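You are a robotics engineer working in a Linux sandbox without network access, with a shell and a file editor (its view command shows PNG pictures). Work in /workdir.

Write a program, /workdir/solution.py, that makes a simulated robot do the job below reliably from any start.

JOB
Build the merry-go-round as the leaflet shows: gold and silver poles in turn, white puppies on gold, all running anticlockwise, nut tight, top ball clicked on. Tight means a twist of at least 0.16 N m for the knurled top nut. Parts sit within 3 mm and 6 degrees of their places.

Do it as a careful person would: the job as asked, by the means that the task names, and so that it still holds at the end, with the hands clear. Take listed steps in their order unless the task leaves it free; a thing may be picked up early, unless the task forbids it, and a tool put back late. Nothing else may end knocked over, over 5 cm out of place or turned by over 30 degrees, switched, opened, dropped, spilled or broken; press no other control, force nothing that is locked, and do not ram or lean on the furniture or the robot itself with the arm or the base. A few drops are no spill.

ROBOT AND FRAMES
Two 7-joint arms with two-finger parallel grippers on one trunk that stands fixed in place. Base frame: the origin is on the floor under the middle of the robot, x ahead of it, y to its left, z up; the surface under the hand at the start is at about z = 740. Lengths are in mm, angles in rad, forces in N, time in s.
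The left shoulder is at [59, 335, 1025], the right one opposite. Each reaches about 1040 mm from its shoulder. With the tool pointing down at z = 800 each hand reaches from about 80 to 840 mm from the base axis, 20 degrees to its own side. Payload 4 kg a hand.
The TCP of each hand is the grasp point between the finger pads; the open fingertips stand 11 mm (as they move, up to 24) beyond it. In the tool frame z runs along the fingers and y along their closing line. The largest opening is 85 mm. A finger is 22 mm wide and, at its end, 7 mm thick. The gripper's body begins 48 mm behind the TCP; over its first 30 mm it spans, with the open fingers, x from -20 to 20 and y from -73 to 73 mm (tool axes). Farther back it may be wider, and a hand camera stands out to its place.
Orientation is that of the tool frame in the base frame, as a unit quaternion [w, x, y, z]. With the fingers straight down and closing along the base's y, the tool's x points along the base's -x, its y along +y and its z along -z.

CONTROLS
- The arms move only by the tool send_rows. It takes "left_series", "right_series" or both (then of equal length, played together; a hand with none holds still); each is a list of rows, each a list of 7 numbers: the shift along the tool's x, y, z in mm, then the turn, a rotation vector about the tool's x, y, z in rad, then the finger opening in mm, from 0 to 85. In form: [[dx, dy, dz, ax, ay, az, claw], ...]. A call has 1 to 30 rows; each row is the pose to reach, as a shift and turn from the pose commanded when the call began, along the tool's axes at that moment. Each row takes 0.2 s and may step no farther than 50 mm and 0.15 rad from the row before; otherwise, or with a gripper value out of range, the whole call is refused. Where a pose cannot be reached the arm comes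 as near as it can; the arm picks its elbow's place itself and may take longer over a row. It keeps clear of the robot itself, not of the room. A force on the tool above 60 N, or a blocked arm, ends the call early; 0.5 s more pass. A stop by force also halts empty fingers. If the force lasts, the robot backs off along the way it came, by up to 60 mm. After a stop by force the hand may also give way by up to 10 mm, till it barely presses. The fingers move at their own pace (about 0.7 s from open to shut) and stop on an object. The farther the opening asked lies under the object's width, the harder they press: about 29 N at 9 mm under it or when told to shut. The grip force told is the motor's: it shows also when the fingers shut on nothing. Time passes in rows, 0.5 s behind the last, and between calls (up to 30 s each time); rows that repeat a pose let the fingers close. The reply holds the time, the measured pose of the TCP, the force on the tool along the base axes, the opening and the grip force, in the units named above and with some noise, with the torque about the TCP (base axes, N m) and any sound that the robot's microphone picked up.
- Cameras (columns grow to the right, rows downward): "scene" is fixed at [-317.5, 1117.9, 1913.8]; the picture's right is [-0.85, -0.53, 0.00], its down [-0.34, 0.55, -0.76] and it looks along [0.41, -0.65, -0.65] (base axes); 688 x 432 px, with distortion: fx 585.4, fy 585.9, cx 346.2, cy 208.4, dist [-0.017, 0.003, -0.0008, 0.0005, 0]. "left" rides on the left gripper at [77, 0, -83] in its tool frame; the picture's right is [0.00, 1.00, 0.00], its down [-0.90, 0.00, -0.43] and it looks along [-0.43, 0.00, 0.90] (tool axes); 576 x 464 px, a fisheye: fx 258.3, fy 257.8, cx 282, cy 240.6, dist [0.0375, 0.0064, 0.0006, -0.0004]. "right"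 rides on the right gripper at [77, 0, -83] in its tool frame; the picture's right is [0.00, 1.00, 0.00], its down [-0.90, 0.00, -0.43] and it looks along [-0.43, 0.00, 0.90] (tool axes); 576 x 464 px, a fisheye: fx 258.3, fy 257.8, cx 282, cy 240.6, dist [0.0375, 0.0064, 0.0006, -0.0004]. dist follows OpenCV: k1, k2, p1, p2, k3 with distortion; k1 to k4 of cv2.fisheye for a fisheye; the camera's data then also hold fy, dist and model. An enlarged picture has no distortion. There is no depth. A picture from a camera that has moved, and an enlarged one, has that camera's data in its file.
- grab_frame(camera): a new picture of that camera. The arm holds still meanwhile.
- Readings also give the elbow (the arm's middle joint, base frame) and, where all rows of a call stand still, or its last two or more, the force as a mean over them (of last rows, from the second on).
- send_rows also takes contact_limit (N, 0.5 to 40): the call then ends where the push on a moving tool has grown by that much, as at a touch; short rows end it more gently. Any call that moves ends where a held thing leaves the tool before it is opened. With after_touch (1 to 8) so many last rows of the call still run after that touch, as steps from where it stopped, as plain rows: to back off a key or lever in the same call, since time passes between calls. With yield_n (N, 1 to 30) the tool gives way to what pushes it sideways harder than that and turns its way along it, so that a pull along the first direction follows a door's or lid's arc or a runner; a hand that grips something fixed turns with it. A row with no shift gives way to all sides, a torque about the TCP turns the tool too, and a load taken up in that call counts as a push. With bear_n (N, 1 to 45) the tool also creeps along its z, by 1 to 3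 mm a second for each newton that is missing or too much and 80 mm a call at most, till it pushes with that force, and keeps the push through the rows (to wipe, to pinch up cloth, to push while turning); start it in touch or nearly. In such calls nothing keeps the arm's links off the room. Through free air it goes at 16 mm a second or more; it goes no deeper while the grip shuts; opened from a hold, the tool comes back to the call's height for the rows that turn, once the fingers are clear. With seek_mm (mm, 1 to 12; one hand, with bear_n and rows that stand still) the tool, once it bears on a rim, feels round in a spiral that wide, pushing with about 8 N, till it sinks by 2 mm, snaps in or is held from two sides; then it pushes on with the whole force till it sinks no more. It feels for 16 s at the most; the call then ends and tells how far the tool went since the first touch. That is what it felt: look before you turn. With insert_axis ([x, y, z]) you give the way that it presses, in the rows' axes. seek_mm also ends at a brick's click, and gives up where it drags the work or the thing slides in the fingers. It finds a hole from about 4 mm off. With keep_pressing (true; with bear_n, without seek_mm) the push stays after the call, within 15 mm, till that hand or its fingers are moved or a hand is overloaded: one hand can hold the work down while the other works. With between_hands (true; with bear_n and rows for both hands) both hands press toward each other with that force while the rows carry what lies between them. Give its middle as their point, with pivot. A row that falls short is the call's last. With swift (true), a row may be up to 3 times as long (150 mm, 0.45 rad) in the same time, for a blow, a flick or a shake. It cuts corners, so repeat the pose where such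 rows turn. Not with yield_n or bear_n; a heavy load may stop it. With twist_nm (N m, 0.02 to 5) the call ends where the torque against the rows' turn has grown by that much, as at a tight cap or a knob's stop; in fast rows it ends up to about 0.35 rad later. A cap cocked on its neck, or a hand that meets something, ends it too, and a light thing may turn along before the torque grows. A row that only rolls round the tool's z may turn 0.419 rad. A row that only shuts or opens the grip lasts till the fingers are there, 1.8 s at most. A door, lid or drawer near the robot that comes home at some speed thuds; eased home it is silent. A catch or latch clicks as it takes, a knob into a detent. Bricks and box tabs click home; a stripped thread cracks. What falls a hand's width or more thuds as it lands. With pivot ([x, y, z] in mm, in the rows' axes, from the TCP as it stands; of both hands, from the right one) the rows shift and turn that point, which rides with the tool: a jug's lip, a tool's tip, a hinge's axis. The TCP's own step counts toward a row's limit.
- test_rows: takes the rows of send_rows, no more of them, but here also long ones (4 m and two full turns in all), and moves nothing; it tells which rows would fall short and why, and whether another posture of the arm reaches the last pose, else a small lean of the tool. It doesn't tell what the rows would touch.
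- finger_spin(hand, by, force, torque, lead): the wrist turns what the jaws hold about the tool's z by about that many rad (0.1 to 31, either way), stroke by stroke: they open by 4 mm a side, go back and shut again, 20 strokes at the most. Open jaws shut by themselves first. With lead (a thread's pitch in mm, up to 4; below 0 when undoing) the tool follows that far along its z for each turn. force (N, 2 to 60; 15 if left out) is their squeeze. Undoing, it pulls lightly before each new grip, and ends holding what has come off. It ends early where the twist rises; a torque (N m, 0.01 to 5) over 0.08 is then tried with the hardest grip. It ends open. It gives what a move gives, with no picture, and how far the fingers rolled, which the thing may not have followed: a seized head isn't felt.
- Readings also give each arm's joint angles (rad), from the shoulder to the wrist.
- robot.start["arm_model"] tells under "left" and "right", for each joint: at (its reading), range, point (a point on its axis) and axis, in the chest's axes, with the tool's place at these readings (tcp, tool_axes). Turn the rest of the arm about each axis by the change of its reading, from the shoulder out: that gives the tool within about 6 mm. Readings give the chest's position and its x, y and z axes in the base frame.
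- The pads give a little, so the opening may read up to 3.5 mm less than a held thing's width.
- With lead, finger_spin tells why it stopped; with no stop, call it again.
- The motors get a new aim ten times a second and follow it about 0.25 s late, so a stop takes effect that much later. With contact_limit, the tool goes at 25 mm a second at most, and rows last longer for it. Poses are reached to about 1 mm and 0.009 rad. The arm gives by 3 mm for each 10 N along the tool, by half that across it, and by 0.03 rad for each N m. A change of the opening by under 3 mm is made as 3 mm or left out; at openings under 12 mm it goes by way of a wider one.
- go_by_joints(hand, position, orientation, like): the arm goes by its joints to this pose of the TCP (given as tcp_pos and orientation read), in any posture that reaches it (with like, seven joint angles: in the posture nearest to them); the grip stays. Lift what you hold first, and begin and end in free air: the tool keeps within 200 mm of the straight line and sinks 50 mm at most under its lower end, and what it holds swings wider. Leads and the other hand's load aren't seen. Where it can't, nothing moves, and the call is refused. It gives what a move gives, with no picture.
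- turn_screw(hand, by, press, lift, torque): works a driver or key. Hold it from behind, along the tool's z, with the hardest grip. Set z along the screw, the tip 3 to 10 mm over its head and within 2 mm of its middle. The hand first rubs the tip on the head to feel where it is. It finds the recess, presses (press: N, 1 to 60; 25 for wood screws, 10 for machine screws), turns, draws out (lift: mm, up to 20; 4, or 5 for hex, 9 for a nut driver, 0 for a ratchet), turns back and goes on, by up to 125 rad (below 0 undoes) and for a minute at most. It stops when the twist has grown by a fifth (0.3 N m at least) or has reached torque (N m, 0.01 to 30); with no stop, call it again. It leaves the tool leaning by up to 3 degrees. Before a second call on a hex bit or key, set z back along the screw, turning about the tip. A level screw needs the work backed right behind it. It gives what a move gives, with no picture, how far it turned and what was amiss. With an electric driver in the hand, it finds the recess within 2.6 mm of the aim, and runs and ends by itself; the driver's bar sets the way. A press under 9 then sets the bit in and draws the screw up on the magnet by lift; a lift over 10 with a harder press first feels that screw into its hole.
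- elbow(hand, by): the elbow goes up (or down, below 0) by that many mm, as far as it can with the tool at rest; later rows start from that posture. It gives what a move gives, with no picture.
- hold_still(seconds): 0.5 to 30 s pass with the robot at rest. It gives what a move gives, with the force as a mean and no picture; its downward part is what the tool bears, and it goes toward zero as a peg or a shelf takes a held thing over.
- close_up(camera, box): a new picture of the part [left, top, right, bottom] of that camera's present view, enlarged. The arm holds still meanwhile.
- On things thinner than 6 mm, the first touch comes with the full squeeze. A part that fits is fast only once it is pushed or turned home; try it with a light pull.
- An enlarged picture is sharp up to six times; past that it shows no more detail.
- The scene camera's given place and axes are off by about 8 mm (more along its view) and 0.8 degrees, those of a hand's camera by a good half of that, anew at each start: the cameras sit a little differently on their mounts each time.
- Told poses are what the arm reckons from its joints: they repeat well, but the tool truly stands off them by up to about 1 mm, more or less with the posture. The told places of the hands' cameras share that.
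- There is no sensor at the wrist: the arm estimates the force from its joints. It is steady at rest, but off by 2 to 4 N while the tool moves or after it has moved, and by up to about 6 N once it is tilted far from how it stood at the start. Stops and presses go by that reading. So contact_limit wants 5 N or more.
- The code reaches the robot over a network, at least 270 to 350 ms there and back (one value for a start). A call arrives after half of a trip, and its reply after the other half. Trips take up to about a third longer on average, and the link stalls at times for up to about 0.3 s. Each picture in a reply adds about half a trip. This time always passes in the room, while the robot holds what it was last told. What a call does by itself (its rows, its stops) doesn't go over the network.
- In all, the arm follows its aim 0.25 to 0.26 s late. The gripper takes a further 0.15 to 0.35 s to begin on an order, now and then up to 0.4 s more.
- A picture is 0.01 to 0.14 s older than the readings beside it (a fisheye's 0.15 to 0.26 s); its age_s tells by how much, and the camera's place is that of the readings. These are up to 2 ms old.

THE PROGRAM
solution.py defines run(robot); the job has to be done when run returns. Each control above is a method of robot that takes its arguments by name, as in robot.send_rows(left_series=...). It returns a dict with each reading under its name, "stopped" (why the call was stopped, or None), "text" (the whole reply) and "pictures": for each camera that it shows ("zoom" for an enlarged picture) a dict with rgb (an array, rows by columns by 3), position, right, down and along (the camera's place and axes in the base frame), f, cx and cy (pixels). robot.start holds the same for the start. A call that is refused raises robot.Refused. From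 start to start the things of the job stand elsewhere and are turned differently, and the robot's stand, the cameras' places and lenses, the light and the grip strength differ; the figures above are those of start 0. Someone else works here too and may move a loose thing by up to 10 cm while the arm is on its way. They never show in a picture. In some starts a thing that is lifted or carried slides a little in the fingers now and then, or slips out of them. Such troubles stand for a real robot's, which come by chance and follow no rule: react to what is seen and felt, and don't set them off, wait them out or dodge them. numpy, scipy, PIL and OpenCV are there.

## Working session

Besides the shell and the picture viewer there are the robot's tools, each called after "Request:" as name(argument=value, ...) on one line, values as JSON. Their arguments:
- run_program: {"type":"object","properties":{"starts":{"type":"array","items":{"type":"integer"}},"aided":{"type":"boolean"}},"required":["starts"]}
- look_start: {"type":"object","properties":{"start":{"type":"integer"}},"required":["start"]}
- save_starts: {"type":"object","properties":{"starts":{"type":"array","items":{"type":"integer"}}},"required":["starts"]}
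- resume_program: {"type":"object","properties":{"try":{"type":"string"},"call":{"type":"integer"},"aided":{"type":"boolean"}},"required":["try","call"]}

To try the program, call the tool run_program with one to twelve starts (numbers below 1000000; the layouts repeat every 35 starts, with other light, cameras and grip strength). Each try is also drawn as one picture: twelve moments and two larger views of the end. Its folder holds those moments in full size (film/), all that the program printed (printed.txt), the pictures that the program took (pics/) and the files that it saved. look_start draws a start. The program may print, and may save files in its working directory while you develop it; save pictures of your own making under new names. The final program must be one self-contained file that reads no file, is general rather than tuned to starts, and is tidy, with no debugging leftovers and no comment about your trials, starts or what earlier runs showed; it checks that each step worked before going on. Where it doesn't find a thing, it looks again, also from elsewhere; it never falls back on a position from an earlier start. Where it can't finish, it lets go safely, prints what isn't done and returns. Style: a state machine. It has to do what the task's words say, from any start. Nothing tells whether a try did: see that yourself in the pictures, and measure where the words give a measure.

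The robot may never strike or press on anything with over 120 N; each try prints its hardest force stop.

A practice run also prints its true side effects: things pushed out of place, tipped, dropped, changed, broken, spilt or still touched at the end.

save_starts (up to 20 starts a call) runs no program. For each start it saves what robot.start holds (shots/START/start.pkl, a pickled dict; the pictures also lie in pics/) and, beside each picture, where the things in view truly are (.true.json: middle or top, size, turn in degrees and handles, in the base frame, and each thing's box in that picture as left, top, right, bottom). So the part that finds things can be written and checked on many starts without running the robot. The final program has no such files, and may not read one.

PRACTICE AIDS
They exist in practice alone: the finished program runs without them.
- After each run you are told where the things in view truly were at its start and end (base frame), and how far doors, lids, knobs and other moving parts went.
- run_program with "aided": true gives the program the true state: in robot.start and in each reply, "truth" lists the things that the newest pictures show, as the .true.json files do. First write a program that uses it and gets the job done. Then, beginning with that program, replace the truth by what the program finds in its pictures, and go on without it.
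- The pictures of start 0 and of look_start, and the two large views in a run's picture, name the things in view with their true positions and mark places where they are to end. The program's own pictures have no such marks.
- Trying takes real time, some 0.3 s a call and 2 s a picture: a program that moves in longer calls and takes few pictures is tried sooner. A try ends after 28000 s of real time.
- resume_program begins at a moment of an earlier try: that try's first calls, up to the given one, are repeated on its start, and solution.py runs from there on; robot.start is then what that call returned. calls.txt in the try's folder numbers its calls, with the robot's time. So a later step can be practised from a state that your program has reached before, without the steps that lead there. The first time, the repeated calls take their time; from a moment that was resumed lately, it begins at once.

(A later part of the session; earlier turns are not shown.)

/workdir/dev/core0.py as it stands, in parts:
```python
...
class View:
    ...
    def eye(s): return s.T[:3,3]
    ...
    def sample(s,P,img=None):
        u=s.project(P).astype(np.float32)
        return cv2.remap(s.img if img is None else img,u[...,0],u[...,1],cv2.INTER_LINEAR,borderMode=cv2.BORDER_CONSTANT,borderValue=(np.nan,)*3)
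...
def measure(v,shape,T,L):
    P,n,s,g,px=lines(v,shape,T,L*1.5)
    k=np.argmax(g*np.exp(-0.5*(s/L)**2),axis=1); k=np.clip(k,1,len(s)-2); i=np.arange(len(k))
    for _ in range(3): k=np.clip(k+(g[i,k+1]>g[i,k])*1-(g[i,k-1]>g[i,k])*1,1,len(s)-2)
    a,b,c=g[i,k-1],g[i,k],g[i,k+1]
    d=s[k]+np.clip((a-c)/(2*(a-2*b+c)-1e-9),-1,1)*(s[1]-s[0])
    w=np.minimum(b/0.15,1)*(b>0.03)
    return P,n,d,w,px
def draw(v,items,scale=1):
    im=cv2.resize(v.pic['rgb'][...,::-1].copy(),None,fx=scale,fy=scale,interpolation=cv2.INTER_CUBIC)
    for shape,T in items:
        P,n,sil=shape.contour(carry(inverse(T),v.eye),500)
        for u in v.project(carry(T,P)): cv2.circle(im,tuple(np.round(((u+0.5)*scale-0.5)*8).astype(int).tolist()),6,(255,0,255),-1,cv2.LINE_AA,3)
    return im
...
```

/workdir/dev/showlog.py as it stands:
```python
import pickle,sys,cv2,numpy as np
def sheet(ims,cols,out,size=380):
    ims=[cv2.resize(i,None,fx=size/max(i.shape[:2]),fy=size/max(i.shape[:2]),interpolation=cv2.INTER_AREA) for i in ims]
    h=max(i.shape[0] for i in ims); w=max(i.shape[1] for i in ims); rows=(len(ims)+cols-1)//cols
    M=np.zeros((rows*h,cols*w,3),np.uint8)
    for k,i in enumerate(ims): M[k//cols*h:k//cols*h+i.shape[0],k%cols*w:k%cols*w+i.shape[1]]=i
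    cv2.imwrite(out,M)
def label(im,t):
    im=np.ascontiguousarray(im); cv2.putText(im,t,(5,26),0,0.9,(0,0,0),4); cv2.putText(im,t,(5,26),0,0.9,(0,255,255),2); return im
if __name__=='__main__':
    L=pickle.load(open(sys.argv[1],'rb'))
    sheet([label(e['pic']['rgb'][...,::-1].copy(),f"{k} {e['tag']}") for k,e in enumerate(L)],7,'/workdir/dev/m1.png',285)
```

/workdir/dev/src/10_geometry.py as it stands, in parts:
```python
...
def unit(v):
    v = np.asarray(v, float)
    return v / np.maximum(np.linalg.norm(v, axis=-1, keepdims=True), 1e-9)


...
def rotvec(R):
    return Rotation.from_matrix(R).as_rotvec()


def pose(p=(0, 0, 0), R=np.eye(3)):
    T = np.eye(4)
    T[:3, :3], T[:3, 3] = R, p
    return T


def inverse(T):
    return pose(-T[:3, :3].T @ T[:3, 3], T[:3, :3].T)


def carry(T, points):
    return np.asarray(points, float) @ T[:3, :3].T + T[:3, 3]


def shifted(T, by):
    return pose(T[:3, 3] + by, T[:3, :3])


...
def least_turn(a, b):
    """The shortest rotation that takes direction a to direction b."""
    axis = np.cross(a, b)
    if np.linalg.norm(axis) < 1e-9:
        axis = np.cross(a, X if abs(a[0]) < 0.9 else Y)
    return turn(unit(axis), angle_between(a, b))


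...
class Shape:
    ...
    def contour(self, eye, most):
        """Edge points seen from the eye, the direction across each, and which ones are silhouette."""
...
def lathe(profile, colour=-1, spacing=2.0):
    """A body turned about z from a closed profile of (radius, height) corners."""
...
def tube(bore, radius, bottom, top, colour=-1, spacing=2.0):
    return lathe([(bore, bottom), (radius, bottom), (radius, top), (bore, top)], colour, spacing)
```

View /workdir/dev/m1.png

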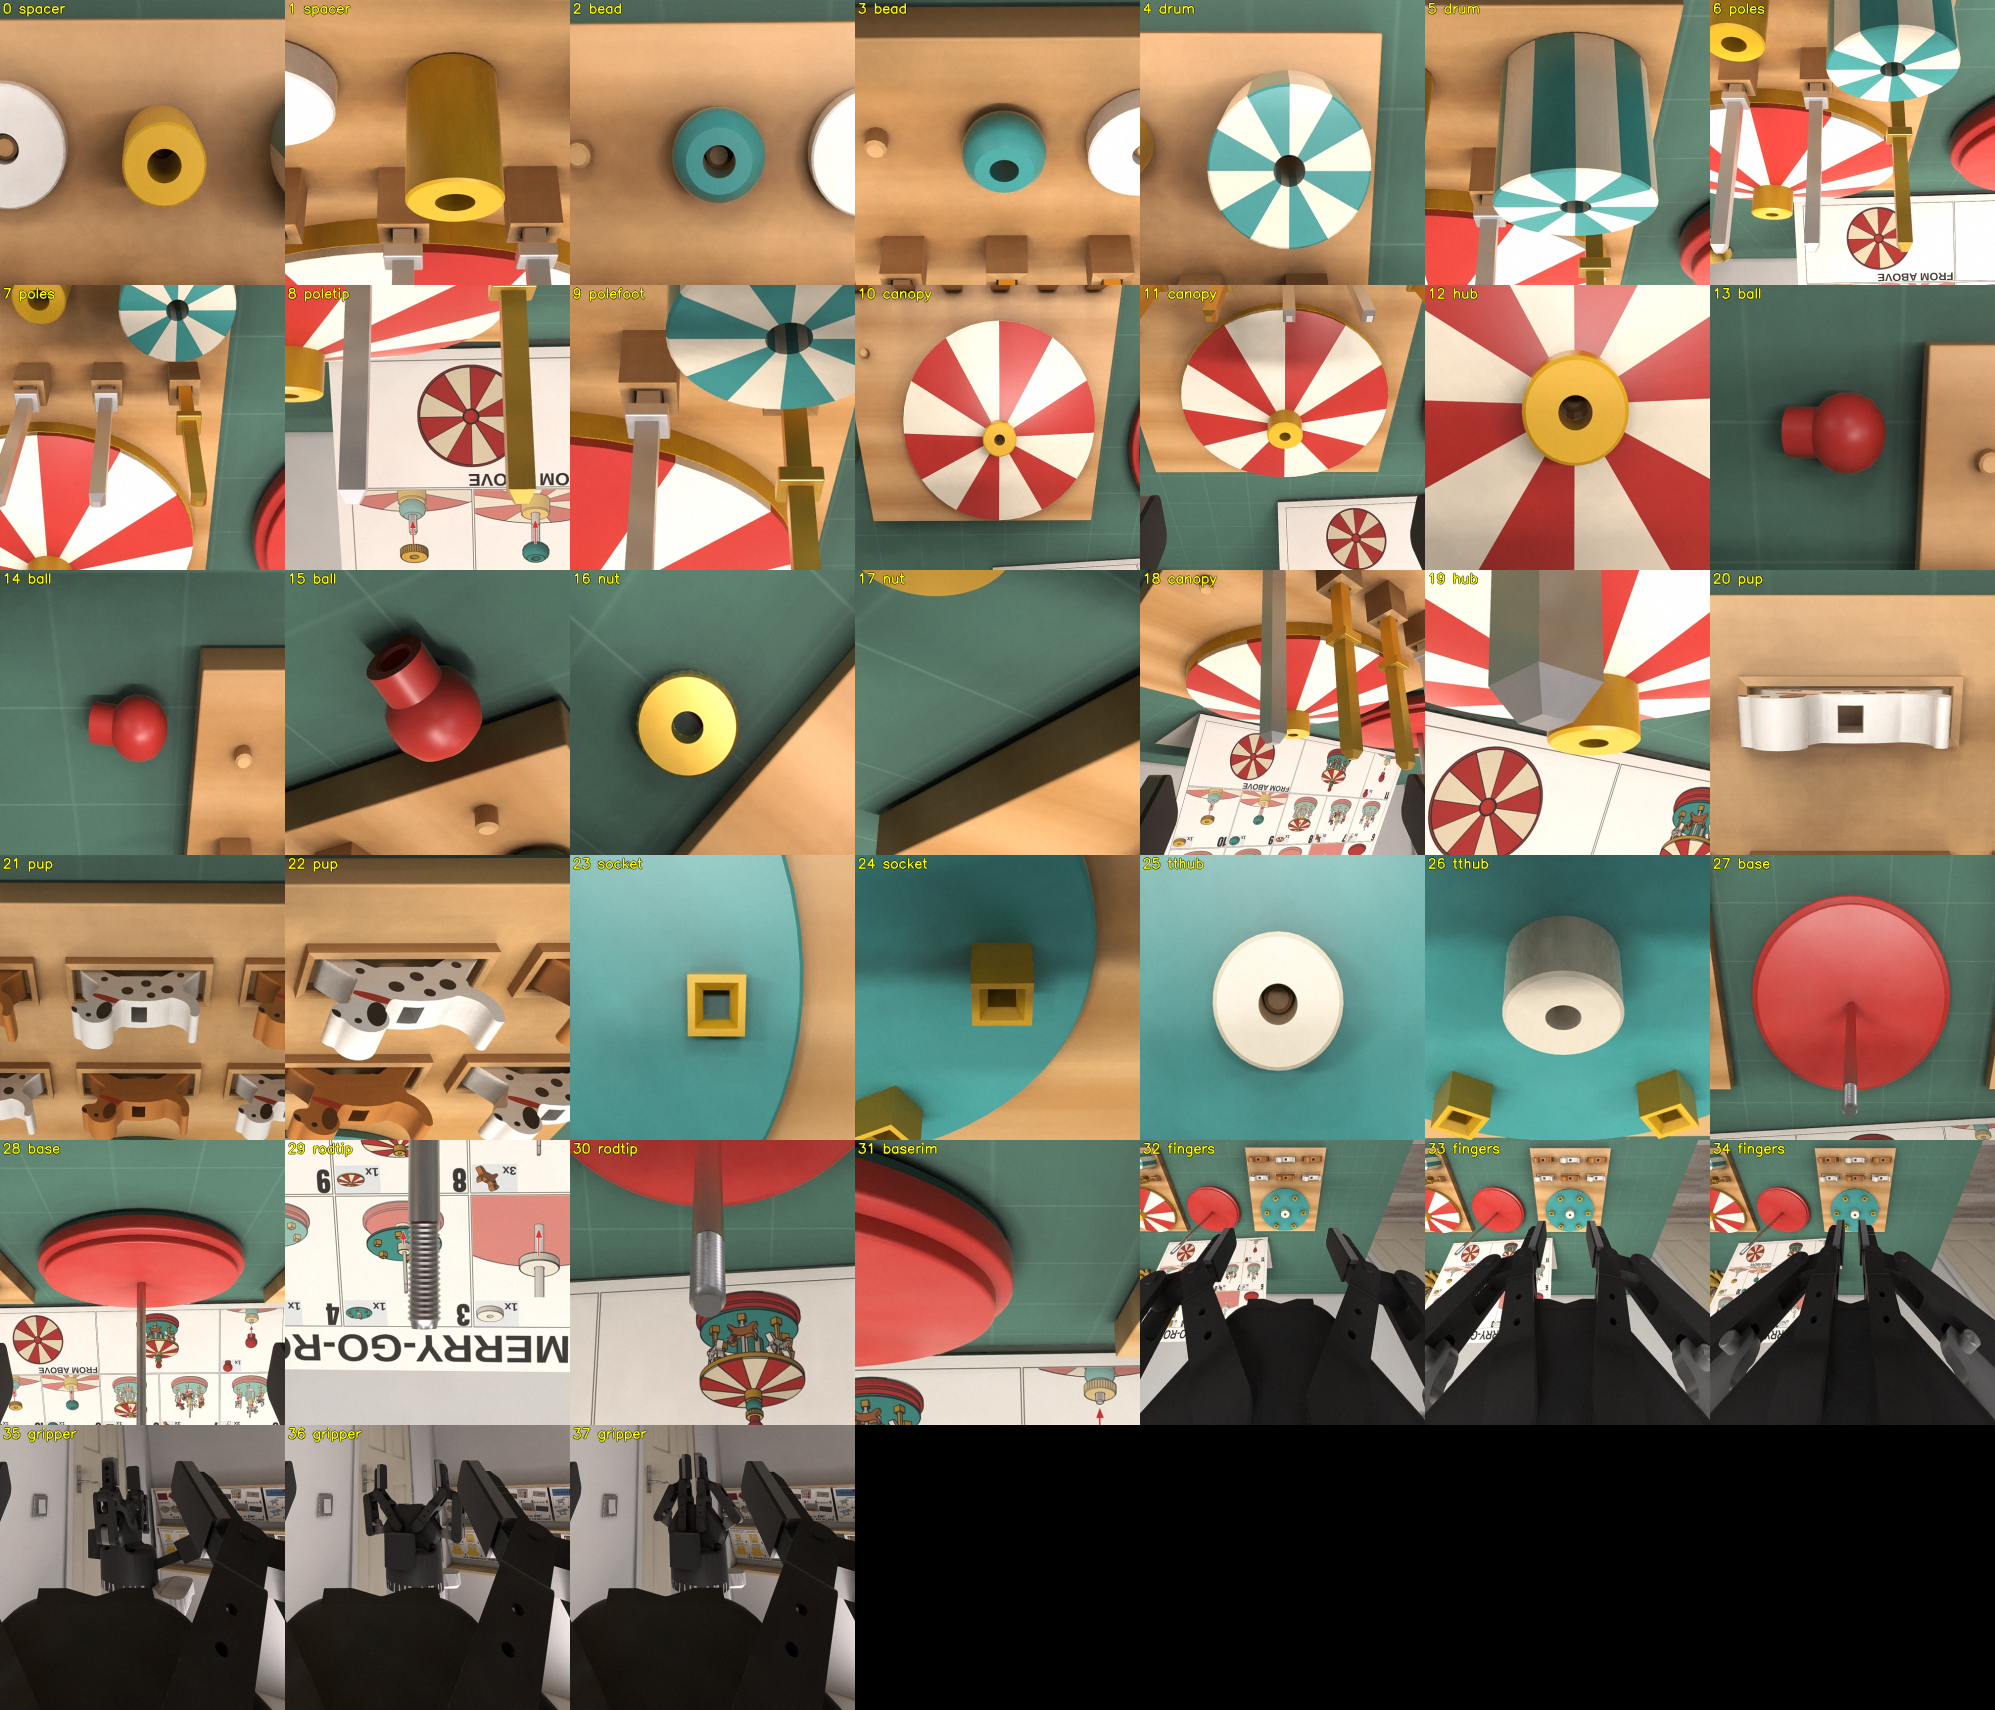

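```bash
cd /workdir/dev; cat >> core0.py <<'E'
def calibrate2(views,shape,T,Ls=(8,5,3,2,1.5,1,1,.7,.5,.5)):
    corr=np.eye(4)
    for L in Ls:
        A=[];b=[];W=[]
        for k,v in enumerate(views):
            v.T=v.told@corr
            P,n,d,w,px=measure(v,shape,T,L); Rc=v.T[:3,:3]
            A.append(np.c_[n,-n@Rc,-np.cross(P-v.eye,n)@Rc,np.ones(len(n)),np.full(len(n),px)]); b.append(d); W.append(w)
        A=np.vstack(A);b=np.concatenate(b);W=np.concatenate(W); x=np.zeros(11)
        for it in range(8):
            r=b-A@x; w=W/(1+(r/(0.15+L/4*0.7**it))**2)
            x=np.linalg.solve(A.T@(A*w[:,None])+np.diag([1e-6]*9+[1,1]),A.T@(w*b))
        T=shifted(T,x[:3]); corr=corr@pose(x[3:6],Rotation.from_rotvec(x[6:9]).as_matrix())
    for v in views: v.T=v.told@corr
    print('obj',T[:3,3].round(2),'corr',corr[:3,3].round(2),np.degrees(rotvec(corr[:3,:3])).round(3),'dil',x[9:].round(2),'res',np.median(abs(r)).round(3))
    return corr,T
def mkview(e,corr=np.eye(4)):
    v=View(e['pic']); a=np.radians(25.5); C=np.array([[0,1,0],[-np.cos(a),0,-np.sin(a)],[-np.sin(a),0,np.cos(a)]]).T
    Rt=v.told[:3,:3]@C.T; v.told[:3,3]=e['p']+Rt@[76.8,0,-82.7]; v.T=v.told@corr; v.tool=pose(e['p'],Rt); return v
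def plane(v,o,a,b,ra,rb,res,step=5):
    """picture on the plane o+u*a+w*b with a mm grid; b is up"""
    us=np.arange(ra[0],ra[1],res); ws=np.arange(rb[1],rb[0],-res)
    P=np.array(o,float)+us[None,:,None]*np.array(a,float)+ws[:,None,None]*np.array(b,float)
    im=np.nan_to_num(v.sample(P,v.pic['rgb'].astype(np.float32))).astype(np.uint8)[...,::-1].copy(); ov=im.copy()
    for u in range(int(np.ceil(ra[0]/step))*step,int(ra[1]),step):
        x=int(round((u-ra[0])/res)); cv2.line(ov,(x,0),(x,len(ws)),(255,0,0),1)
        if u%(2*step)==0: cv2.putText(im,str(u),(x+2,12),0,0.4,(255,0,0),1);cv2.putText(ov,str(u),(x+2,12),0,0.4,(255,0,0),1)
    for w in range(int(np.ceil(rb[0]/step))*step,int(rb[1]),step):
        y=int(round((rb[1]-w)/res)); cv2.line(ov,(0,y),(len(us),y),(255,0,0),1)
        if w%(2*step)==0: cv2.putText(im,str(w),(2,y-2),0,0.4,(255,0,0),1);cv2.putText(ov,str(w),(2,y-2),0,0.4,(255,0,0),1)
    return cv2.addWeighted(im,0.65,ov,0.35,0)
def tile(ims,cols,out='/workdir/dev/m1.png'):
    rows=[]
    for k in range(0,len(ims),cols):
        r=ims[k:k+cols]; h=max(i.shape[0] for i in r); rows.append(np.hstack([np.pad(i,((0,h-i.shape[0]),(0,3),(0,0))) for i in r]))
    w=max(r.shape[1] for r in rows); cv2.imwrite(out,np.vstack([np.pad(r,((0,3),(0,w-r.shape[1]),(0,0))) for r in rows]))
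E
cat > cal2.py <<'E'
from core0 import *
ring=tube(4.5,18,0,9)
tt=tube(4.5,86,0,5,spacing=4)+tube(4.5,15,5,27)
C={}
for run in ('005_start5','005_start7'):
    LOG=pickle.load(open(f'/workdir/runs/{run}/log.pkl','rb'))
    for hand,shape,name in (('right',ring,'ring'),('left',tt,'turntable')):
        E=[e for e in LOG if e['hand']==hand]
        c=[t['centre'] for t in E[0]['truth'] if name in t['name']][0]
        print(run,hand,c,end=' ')
        C[hand],T=calibrate2([mkview(e) for e in E],shape,pose([c[0],c[1],758]))
pickle.dump(C,open('corr7.pkl','wb'))
L=pickle.load(open('/workdir/runs/006_start7/log.pkl','rb'))
V=[mkview(e,C[e['hand']]) for e in L]
ims=[plane(V[21],[409,309,758],-Y,Z,(-35,35),(-5,45),0.1),plane(V[20],[415,309,758+24],-Y,X,(-35,35),(-15,15),0.1),
 plane(V[6],[470,-114,758],-Y,Z,(-30,30),(0,102),0.15),plane(V[9],[470,-114,758],-Y,Z,(-30,30),(-5,55),0.12),plane(V[29],[596,51,740],-Y,Z,(-12,12),(165,220),0.08),
 plane(V[28],[596,51,740],-Y,Z,(60,100),(-5,35),0.1)]
tile(ims,3)
E
python3 cal2.py
```

```text
005_start5 right [369.0, -304.0, 762.0] obj [ 368.78 -304.4   757.45] corr [-3.93 -3.23  6.34] [ 0.317 -0.148  0.068] dil [0.03 0.01] res 0.139
005_start5 left [543.0, 210.0, 772.0] obj [543.27 210.17 758.42] corr [-3.18  0.01 -2.92] [ 0.384 -0.1   -0.282] dil [ 0.08 -0.15] res 0.124
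005_start7 right [419.0, -204.0, 762.0] obj [ 418.18 -203.65  756.95] corr [-1.99 -0.63 -3.68] [0.014 0.166 0.157] dil [-0.02 -0.06] res 0.122
005_start7 left [593.0, 310.0, 772.0] obj [592.83 310.46 758.21] corr [ 0.86  0.95 -1.41] [-0.339  0.176 -0.011] dil [ 0.11 -0.26] res 0.136
```

View /workdir/dev/m1.png

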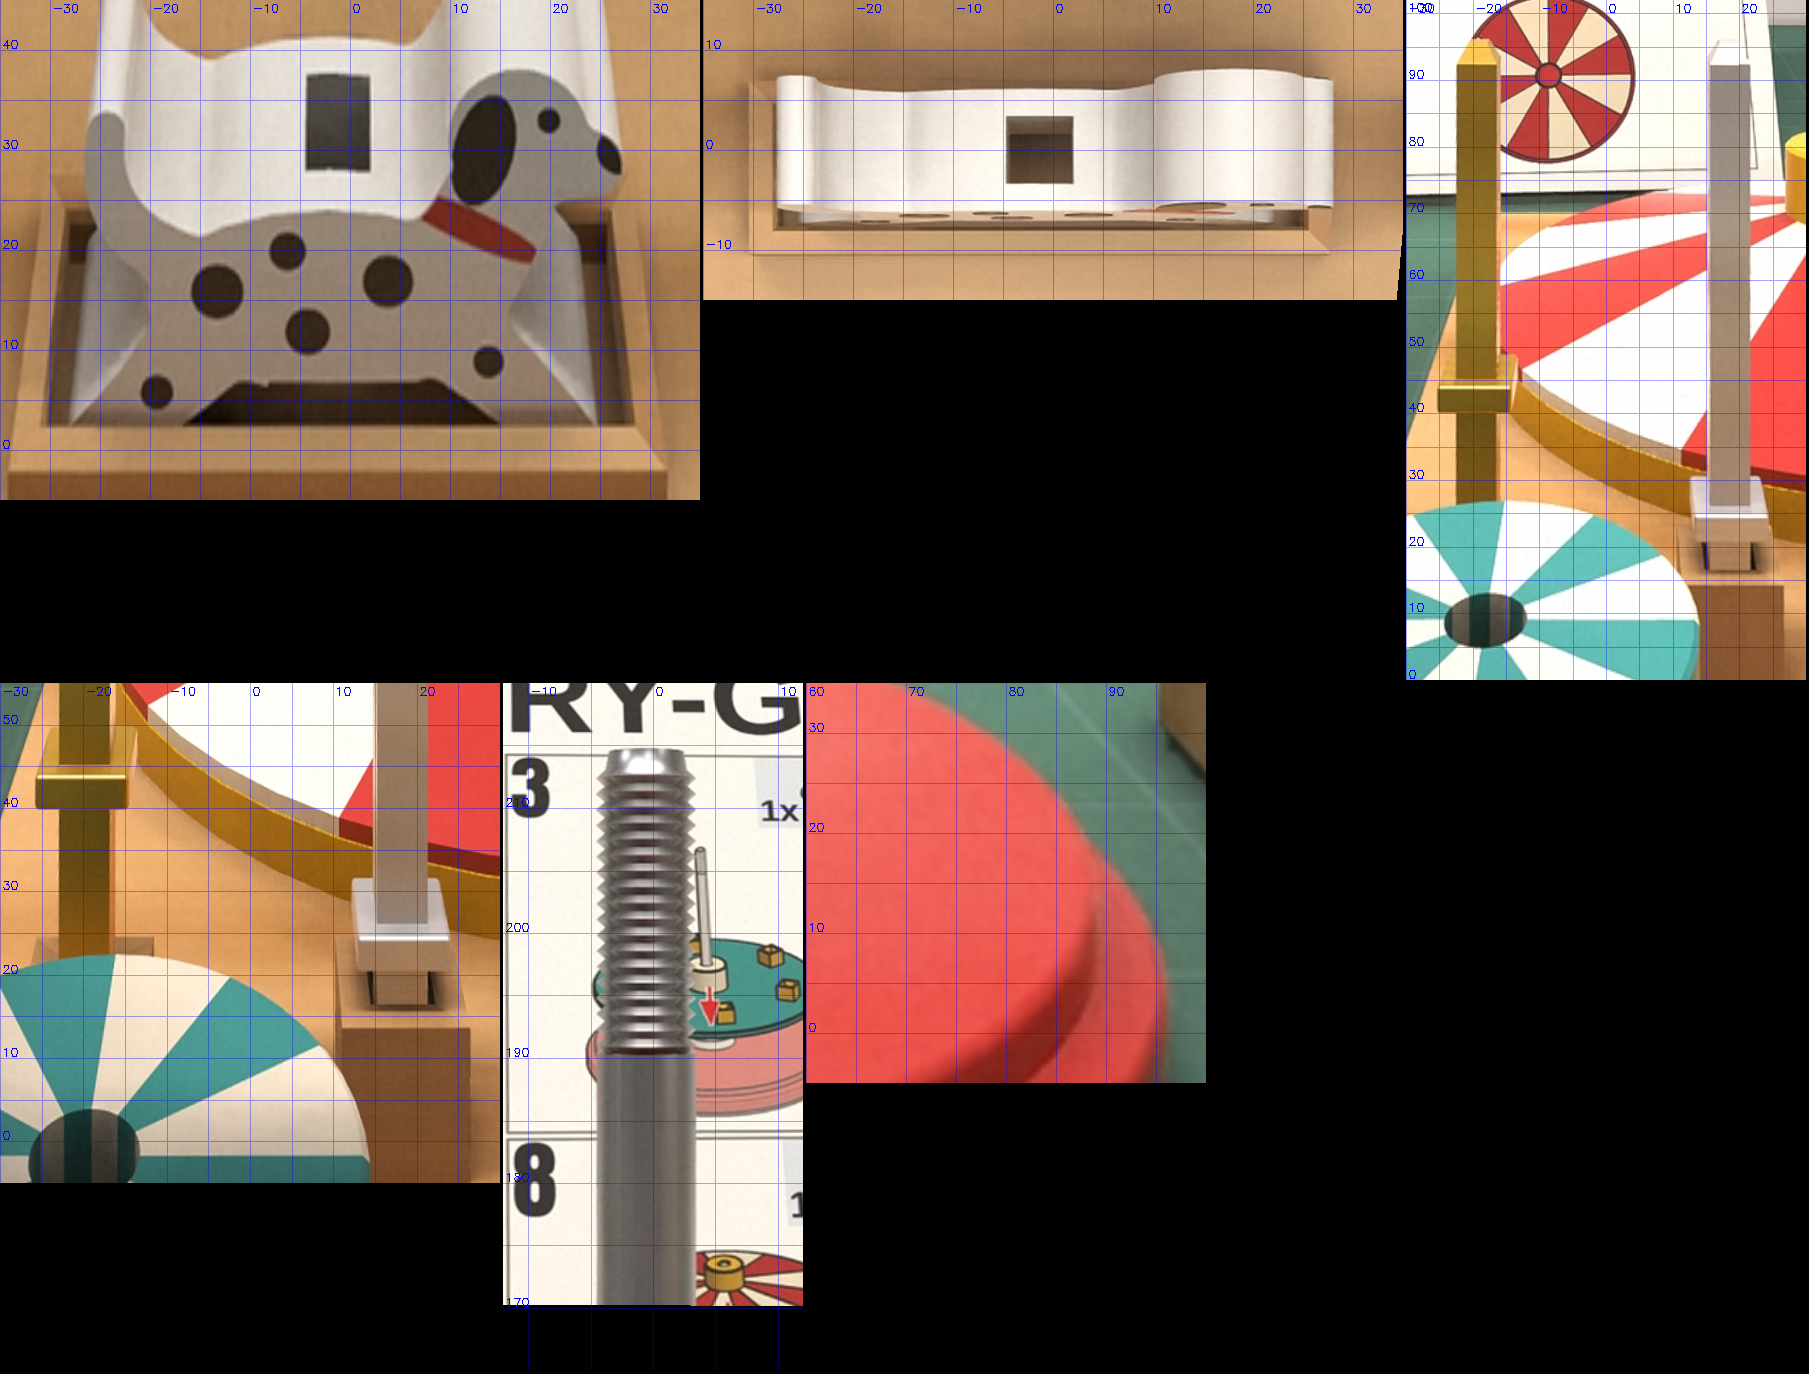

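```bash
cd /workdir/dev; cat > dims.py <<'E'
from core0 import *
C=pickle.load(open('corr7.pkl','rb')); L=pickle.load(open('/workdir/runs/006_start7/log.pkl','rb'))
V=[mkview(e,C[e['hand']]) for e in L]
ims=[plane(V[1],[419,-162,758],-Y,Z,(-16,16),(-8,45),0.1),plane(V[0],[419,-162,758+36],-Y,X,(-16,16),(-16,16),0.1),
plane(V[3],[419,-248,758],-Y,Z,(-16,16),(-8,28),0.1),plane(V[2],[419,-248,758+16],-Y,X,(-16,16),(-16,16),0.1),
plane(V[13],[414,-329,753],-Y,X,(-20,25),(-18,18),0.1),
plane(V[16],[607,-322,748],-Y,X,(-20,20),(-20,20),0.1),
plane(V[12],[600,-172,800],-Y,X,(-22,22),(-22,22),0.1),
plane(V[23],[593,372,775],-Y,X,(-15,15),(-15,15),0.1),plane(V[24],[586,372,758],-Y,Z,(-15,15),(-5,35),0.1),
plane(V[25],[593,310,785],-Y,X,(-20,20),(-20,20),0.1),
]
tile(ims,5)
E
python3 dims.py
```

```text
(no output)
```

View /workdir/dev/m1.png

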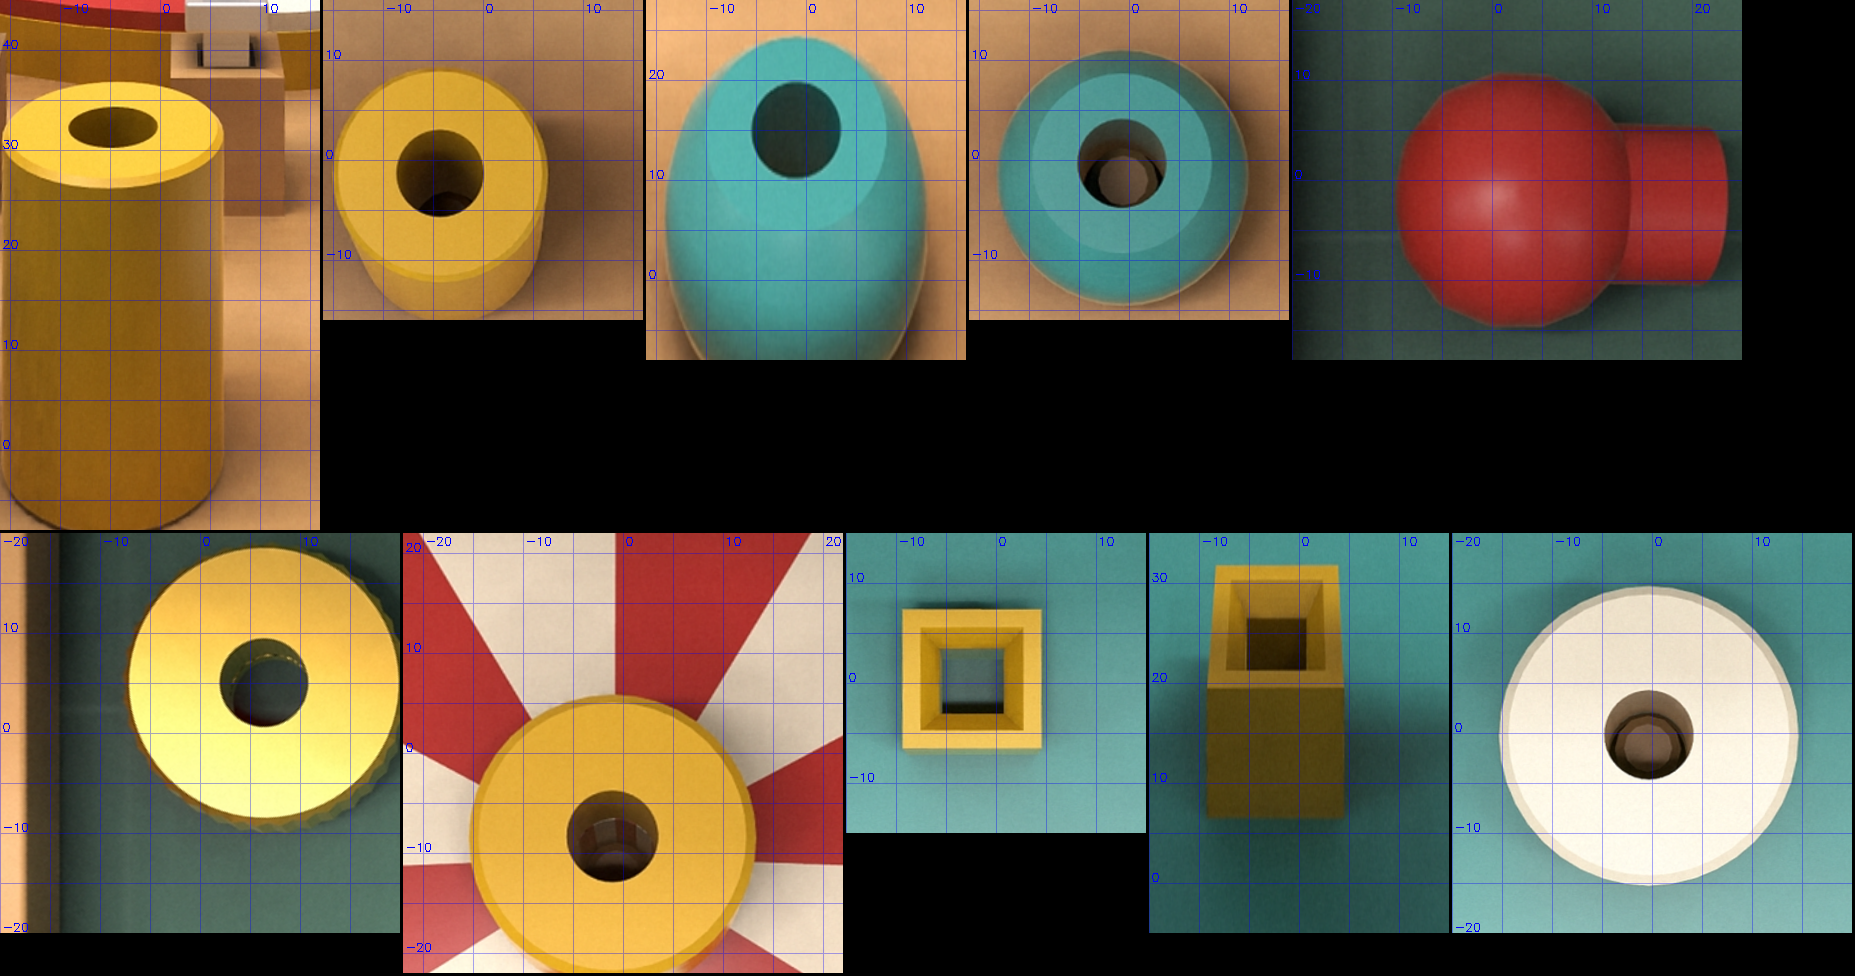

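```bash
cd /workdir/dev; cat > dims2.py <<'E'
from core0 import *
C=pickle.load(open('corr7.pkl','rb')); L=pickle.load(open('/workdir/runs/006_start7/log.pkl','rb'))
V=[mkview(e,C[e['hand']]) for e in L]
def fitparams(name,make,x0,views,names):
    """make(x)->list of (shape,T); GN by matching measured edge planes to nearest contour points"""
    x=np.array(x0,float)
    def meas(x,Lr):
        out=[]
        for v in views:
            sh,T=make(x); P,n,d,w,px=measure(v,sh,T,Lr); out.append((P+d[:,None]*n,n,w,P))
        return out
    def resid(x,M):
        sh,T=make(x); r=[]
        for v,(Q,n,w,P0) in zip(views,M):
            P,m,s=sh.contour(carry(inverse(T),v.eye),4000); P=carry(T,P); m=m@T[:3,:3].T
            D=np.linalg.norm(P0[:,None]-P[None],axis=2)+5*(1-n@m.T); j=D.argmin(1)
            r.append(((Q-P[j])*m[j]).sum(1))
        return np.concatenate(r)
    for Lr in (3,2,1.5,1,0.7,0.5,0.5):
        M=meas(x,Lr); w0=np.concatenate([m[2] for m in M]); r=resid(x,M)
        J=np.stack([np.clip((resid(x-e*0.15,M)-resid(x+e*0.15,M))/0.3,-3,3) for e in np.eye(len(x))],1); dx=np.zeros(len(x))
        for it in range(6):
            w=w0/(1+((r-J@dx)/(0.12+Lr/3*0.6**it))**2); dx=np.linalg.solve(J.T@(J*w[:,None])+0.1*np.eye(len(x)),J.T@(w*r))
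        x+=dx
    print(name,dict(zip(names.split(),x.round(2).tolist())),'res',np.median(abs(r)).round(2))
    return [draw(v,[make(x)]) for v in views]
def arc(r,zc,a0,a1,n): return [(max(0,round(r*np.cos(a),4)),zc+r*np.sin(a)) for a in np.linspace(a0,a1,n)]
ims=[]
ims+=fitparams('spacer',lambda x:(tube(x[2],x[3],x[5],x[4]),pose([x[0],x[1],758])),[418,-157.5,4.45,11,33,0],[V[0],V[1]],'x y bore r top bot')
ims+=fitparams('bead',lambda x:(lathe([(4.45,0),(x[2],0),((x[2]+x[3]*2)/3+0.3,x[4]*.22),(x[3],x[4]/2),((x[2]+x[3]*2)/3+.3,x[4]*.78),(x[2],x[4]),(4.45,x[4])]),pose([x[0],x[1],757.3])),[418.5,-247.2,9,13,16],[V[2],V[3]],'x y rt r h')
ims+=fitparams('drum',lambda x:(tube(x[2],x[3],x[5],x[4]),pose([x[0],x[1],758])),[418,-102,4.45,23,44,0],[V[4],V[5]],'x y bore r top bot')
ims+=fitparams('canopy',lambda x:(lathe([(4.45,0),(x[2],0),(x[2],x[3]),(x[4],x[5]),(x[4],x[6]),(4.45,x[6])],spacing=3),pose([x[0],x[1],758+x[7]])),[592,-171,90,7,14,30,44,0],[V[10],V[11],V[12],V[6]],'x y R rim rh zh top z0')
ims+=fitparams('base',lambda x:(lathe([(0,0),(x[2],0),(x[2],x[3]),(x[4],x[3]),(x[4],x[5]),(4,x[5]),(4,x[6]),(0,x[6])],spacing=3),pose([x[0],x[1],740])),[596,51,92,12,86,22,214],[V[27],V[28],V[31],V[29]],'x y R h1 r2 h2 top')
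def ball(x):
    a=np.arccos(x[6]/x[5]); prof=[(4,-x[7]),(x[6],-x[7])]+arc(x[5],0,-a,np.pi/2,16)+[(0,-x[7]+8),(4,-x[7]+8)]
    return lathe(prof,spacing=1.5),pose(x[:3],least_turn(Z,unit([x[3]/20,1,x[4]/20])))
ims+=fitparams('ball',ball,[412,-331,753,0,0,13,8,20],[V[13],V[15]],'x y z ax az R rn len')
from showlog import sheet
sheet(ims,6,'m1.png',330)
E
python3 dims2.py
```

```text
spacer {'x': 418.39, 'y': -157.47, 'bore': 4.44, 'r': 11.02, 'top': 32.24, 'bot': -0.28} res 0.09
bead {'x': 418.85, 'y': -247.14, 'rt': 9.01, 'r': 13.23, 'h': 16.02} res 0.1
drum {'x': 418.79, 'y': -101.29, 'bore': 4.4, 'r': 23.0, 'top': 42.88, 'bot': -0.73} res 0.06
canopy {'x': 590.76, 'y': -171.12, 'R': 87.93, 'rim': 12.26, 'rh': 13.93, 'zh': 31.21, 'top': 47.74, 'z0': -1.29} res 0.23
base {'x': 597.01, 'y': 51.32, 'R': 92.91, 'h1': 12.02, 'r2': 85.99, 'h2': 23.32, 'top': 214.56} res 0.65
ball {'x': 412.02, 'y': -331.5, 'z': 753.05, 'ax': -0.51, 'az': 4.93, 'R': 12.48, 'rn': 7.98, 'len': 19.53} res 0.14
```

View /workdir/dev/m1.png

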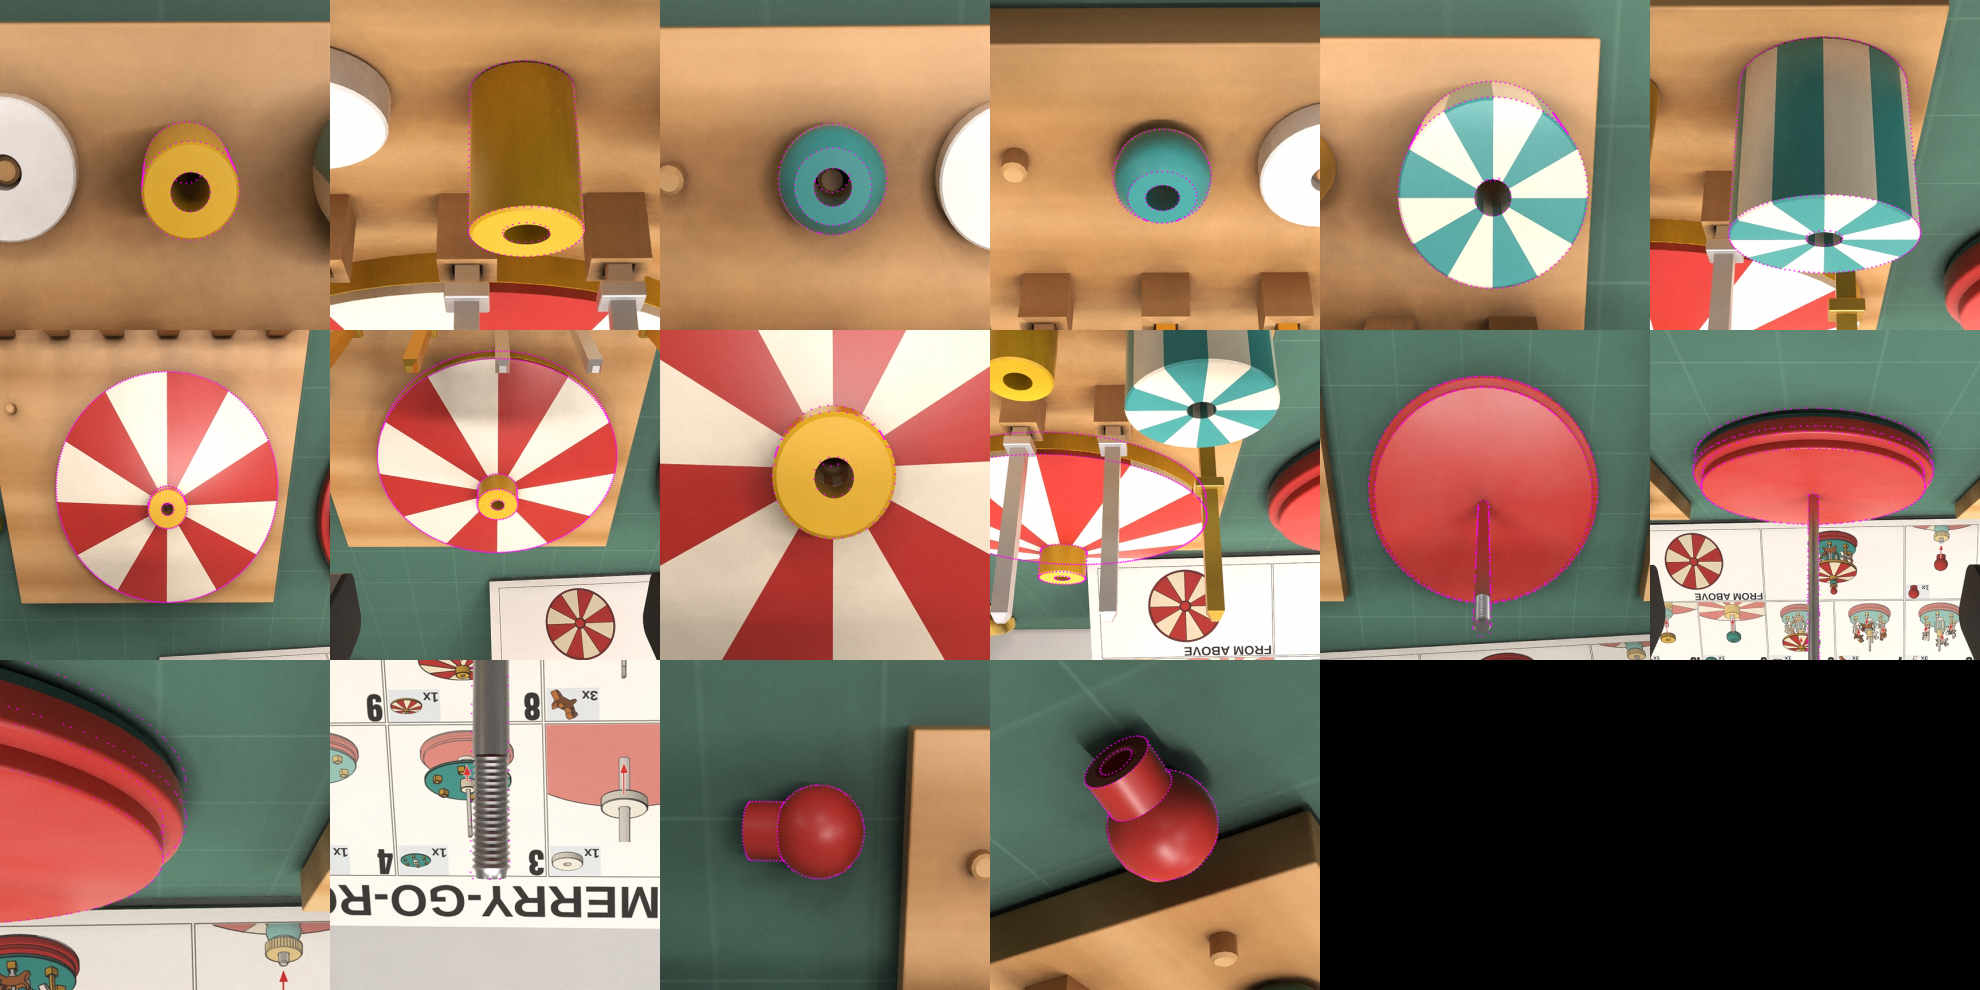

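```bash
cd /workdir/dev; sed -n '1,/^def arc/p' dims2.py > dims3.py; cat >> dims3.py <<'E'
ims=fitparams('base',lambda x:(lathe([(0,x[7]),(x[2],x[7]),(x[2],x[3]),(x[4],x[3]),(x[4],x[5]),(4,x[5]),(4,x[6]),(0,x[6])],spacing=3),pose([x[0],x[1],740])),[596,51.4,92,14,86,24,214,4],[V[27],V[28],V[31],V[30]],'x y R h1 r2 h2 top bot')[1:3]
def bright(im): return (255*(im/255.)**0.5).astype(np.uint8)
for k in (35,36,37):
    p,R,w=L[k]['other']; V[k].pic['rgb']=bright(V[k].pic['rgb'])
    ims.append(plane(V[k],p,R[:,0] if k==35 else R[:,1],-R[:,2],(-110,110),(-40,220),0.4,10))
    print(k,R.T@(V[k].eye-p))
tile(ims,3)
E
python3 dims3.py
```

```text
base {'x': 595.95, 'y': 51.36, 'R': 92.04, 'h1': 15.61, 'r2': 85.08, 'h2': 24.06, 'top': 212.88, 'bot': 5.8} res 0.31
35 [ 136.94224647 -340.32501231  -48.2239918 ]
36 [-342.04982883 -136.66084923  -43.48818688]
37 [-341.58660094 -135.91944376  -46.02296336]
```

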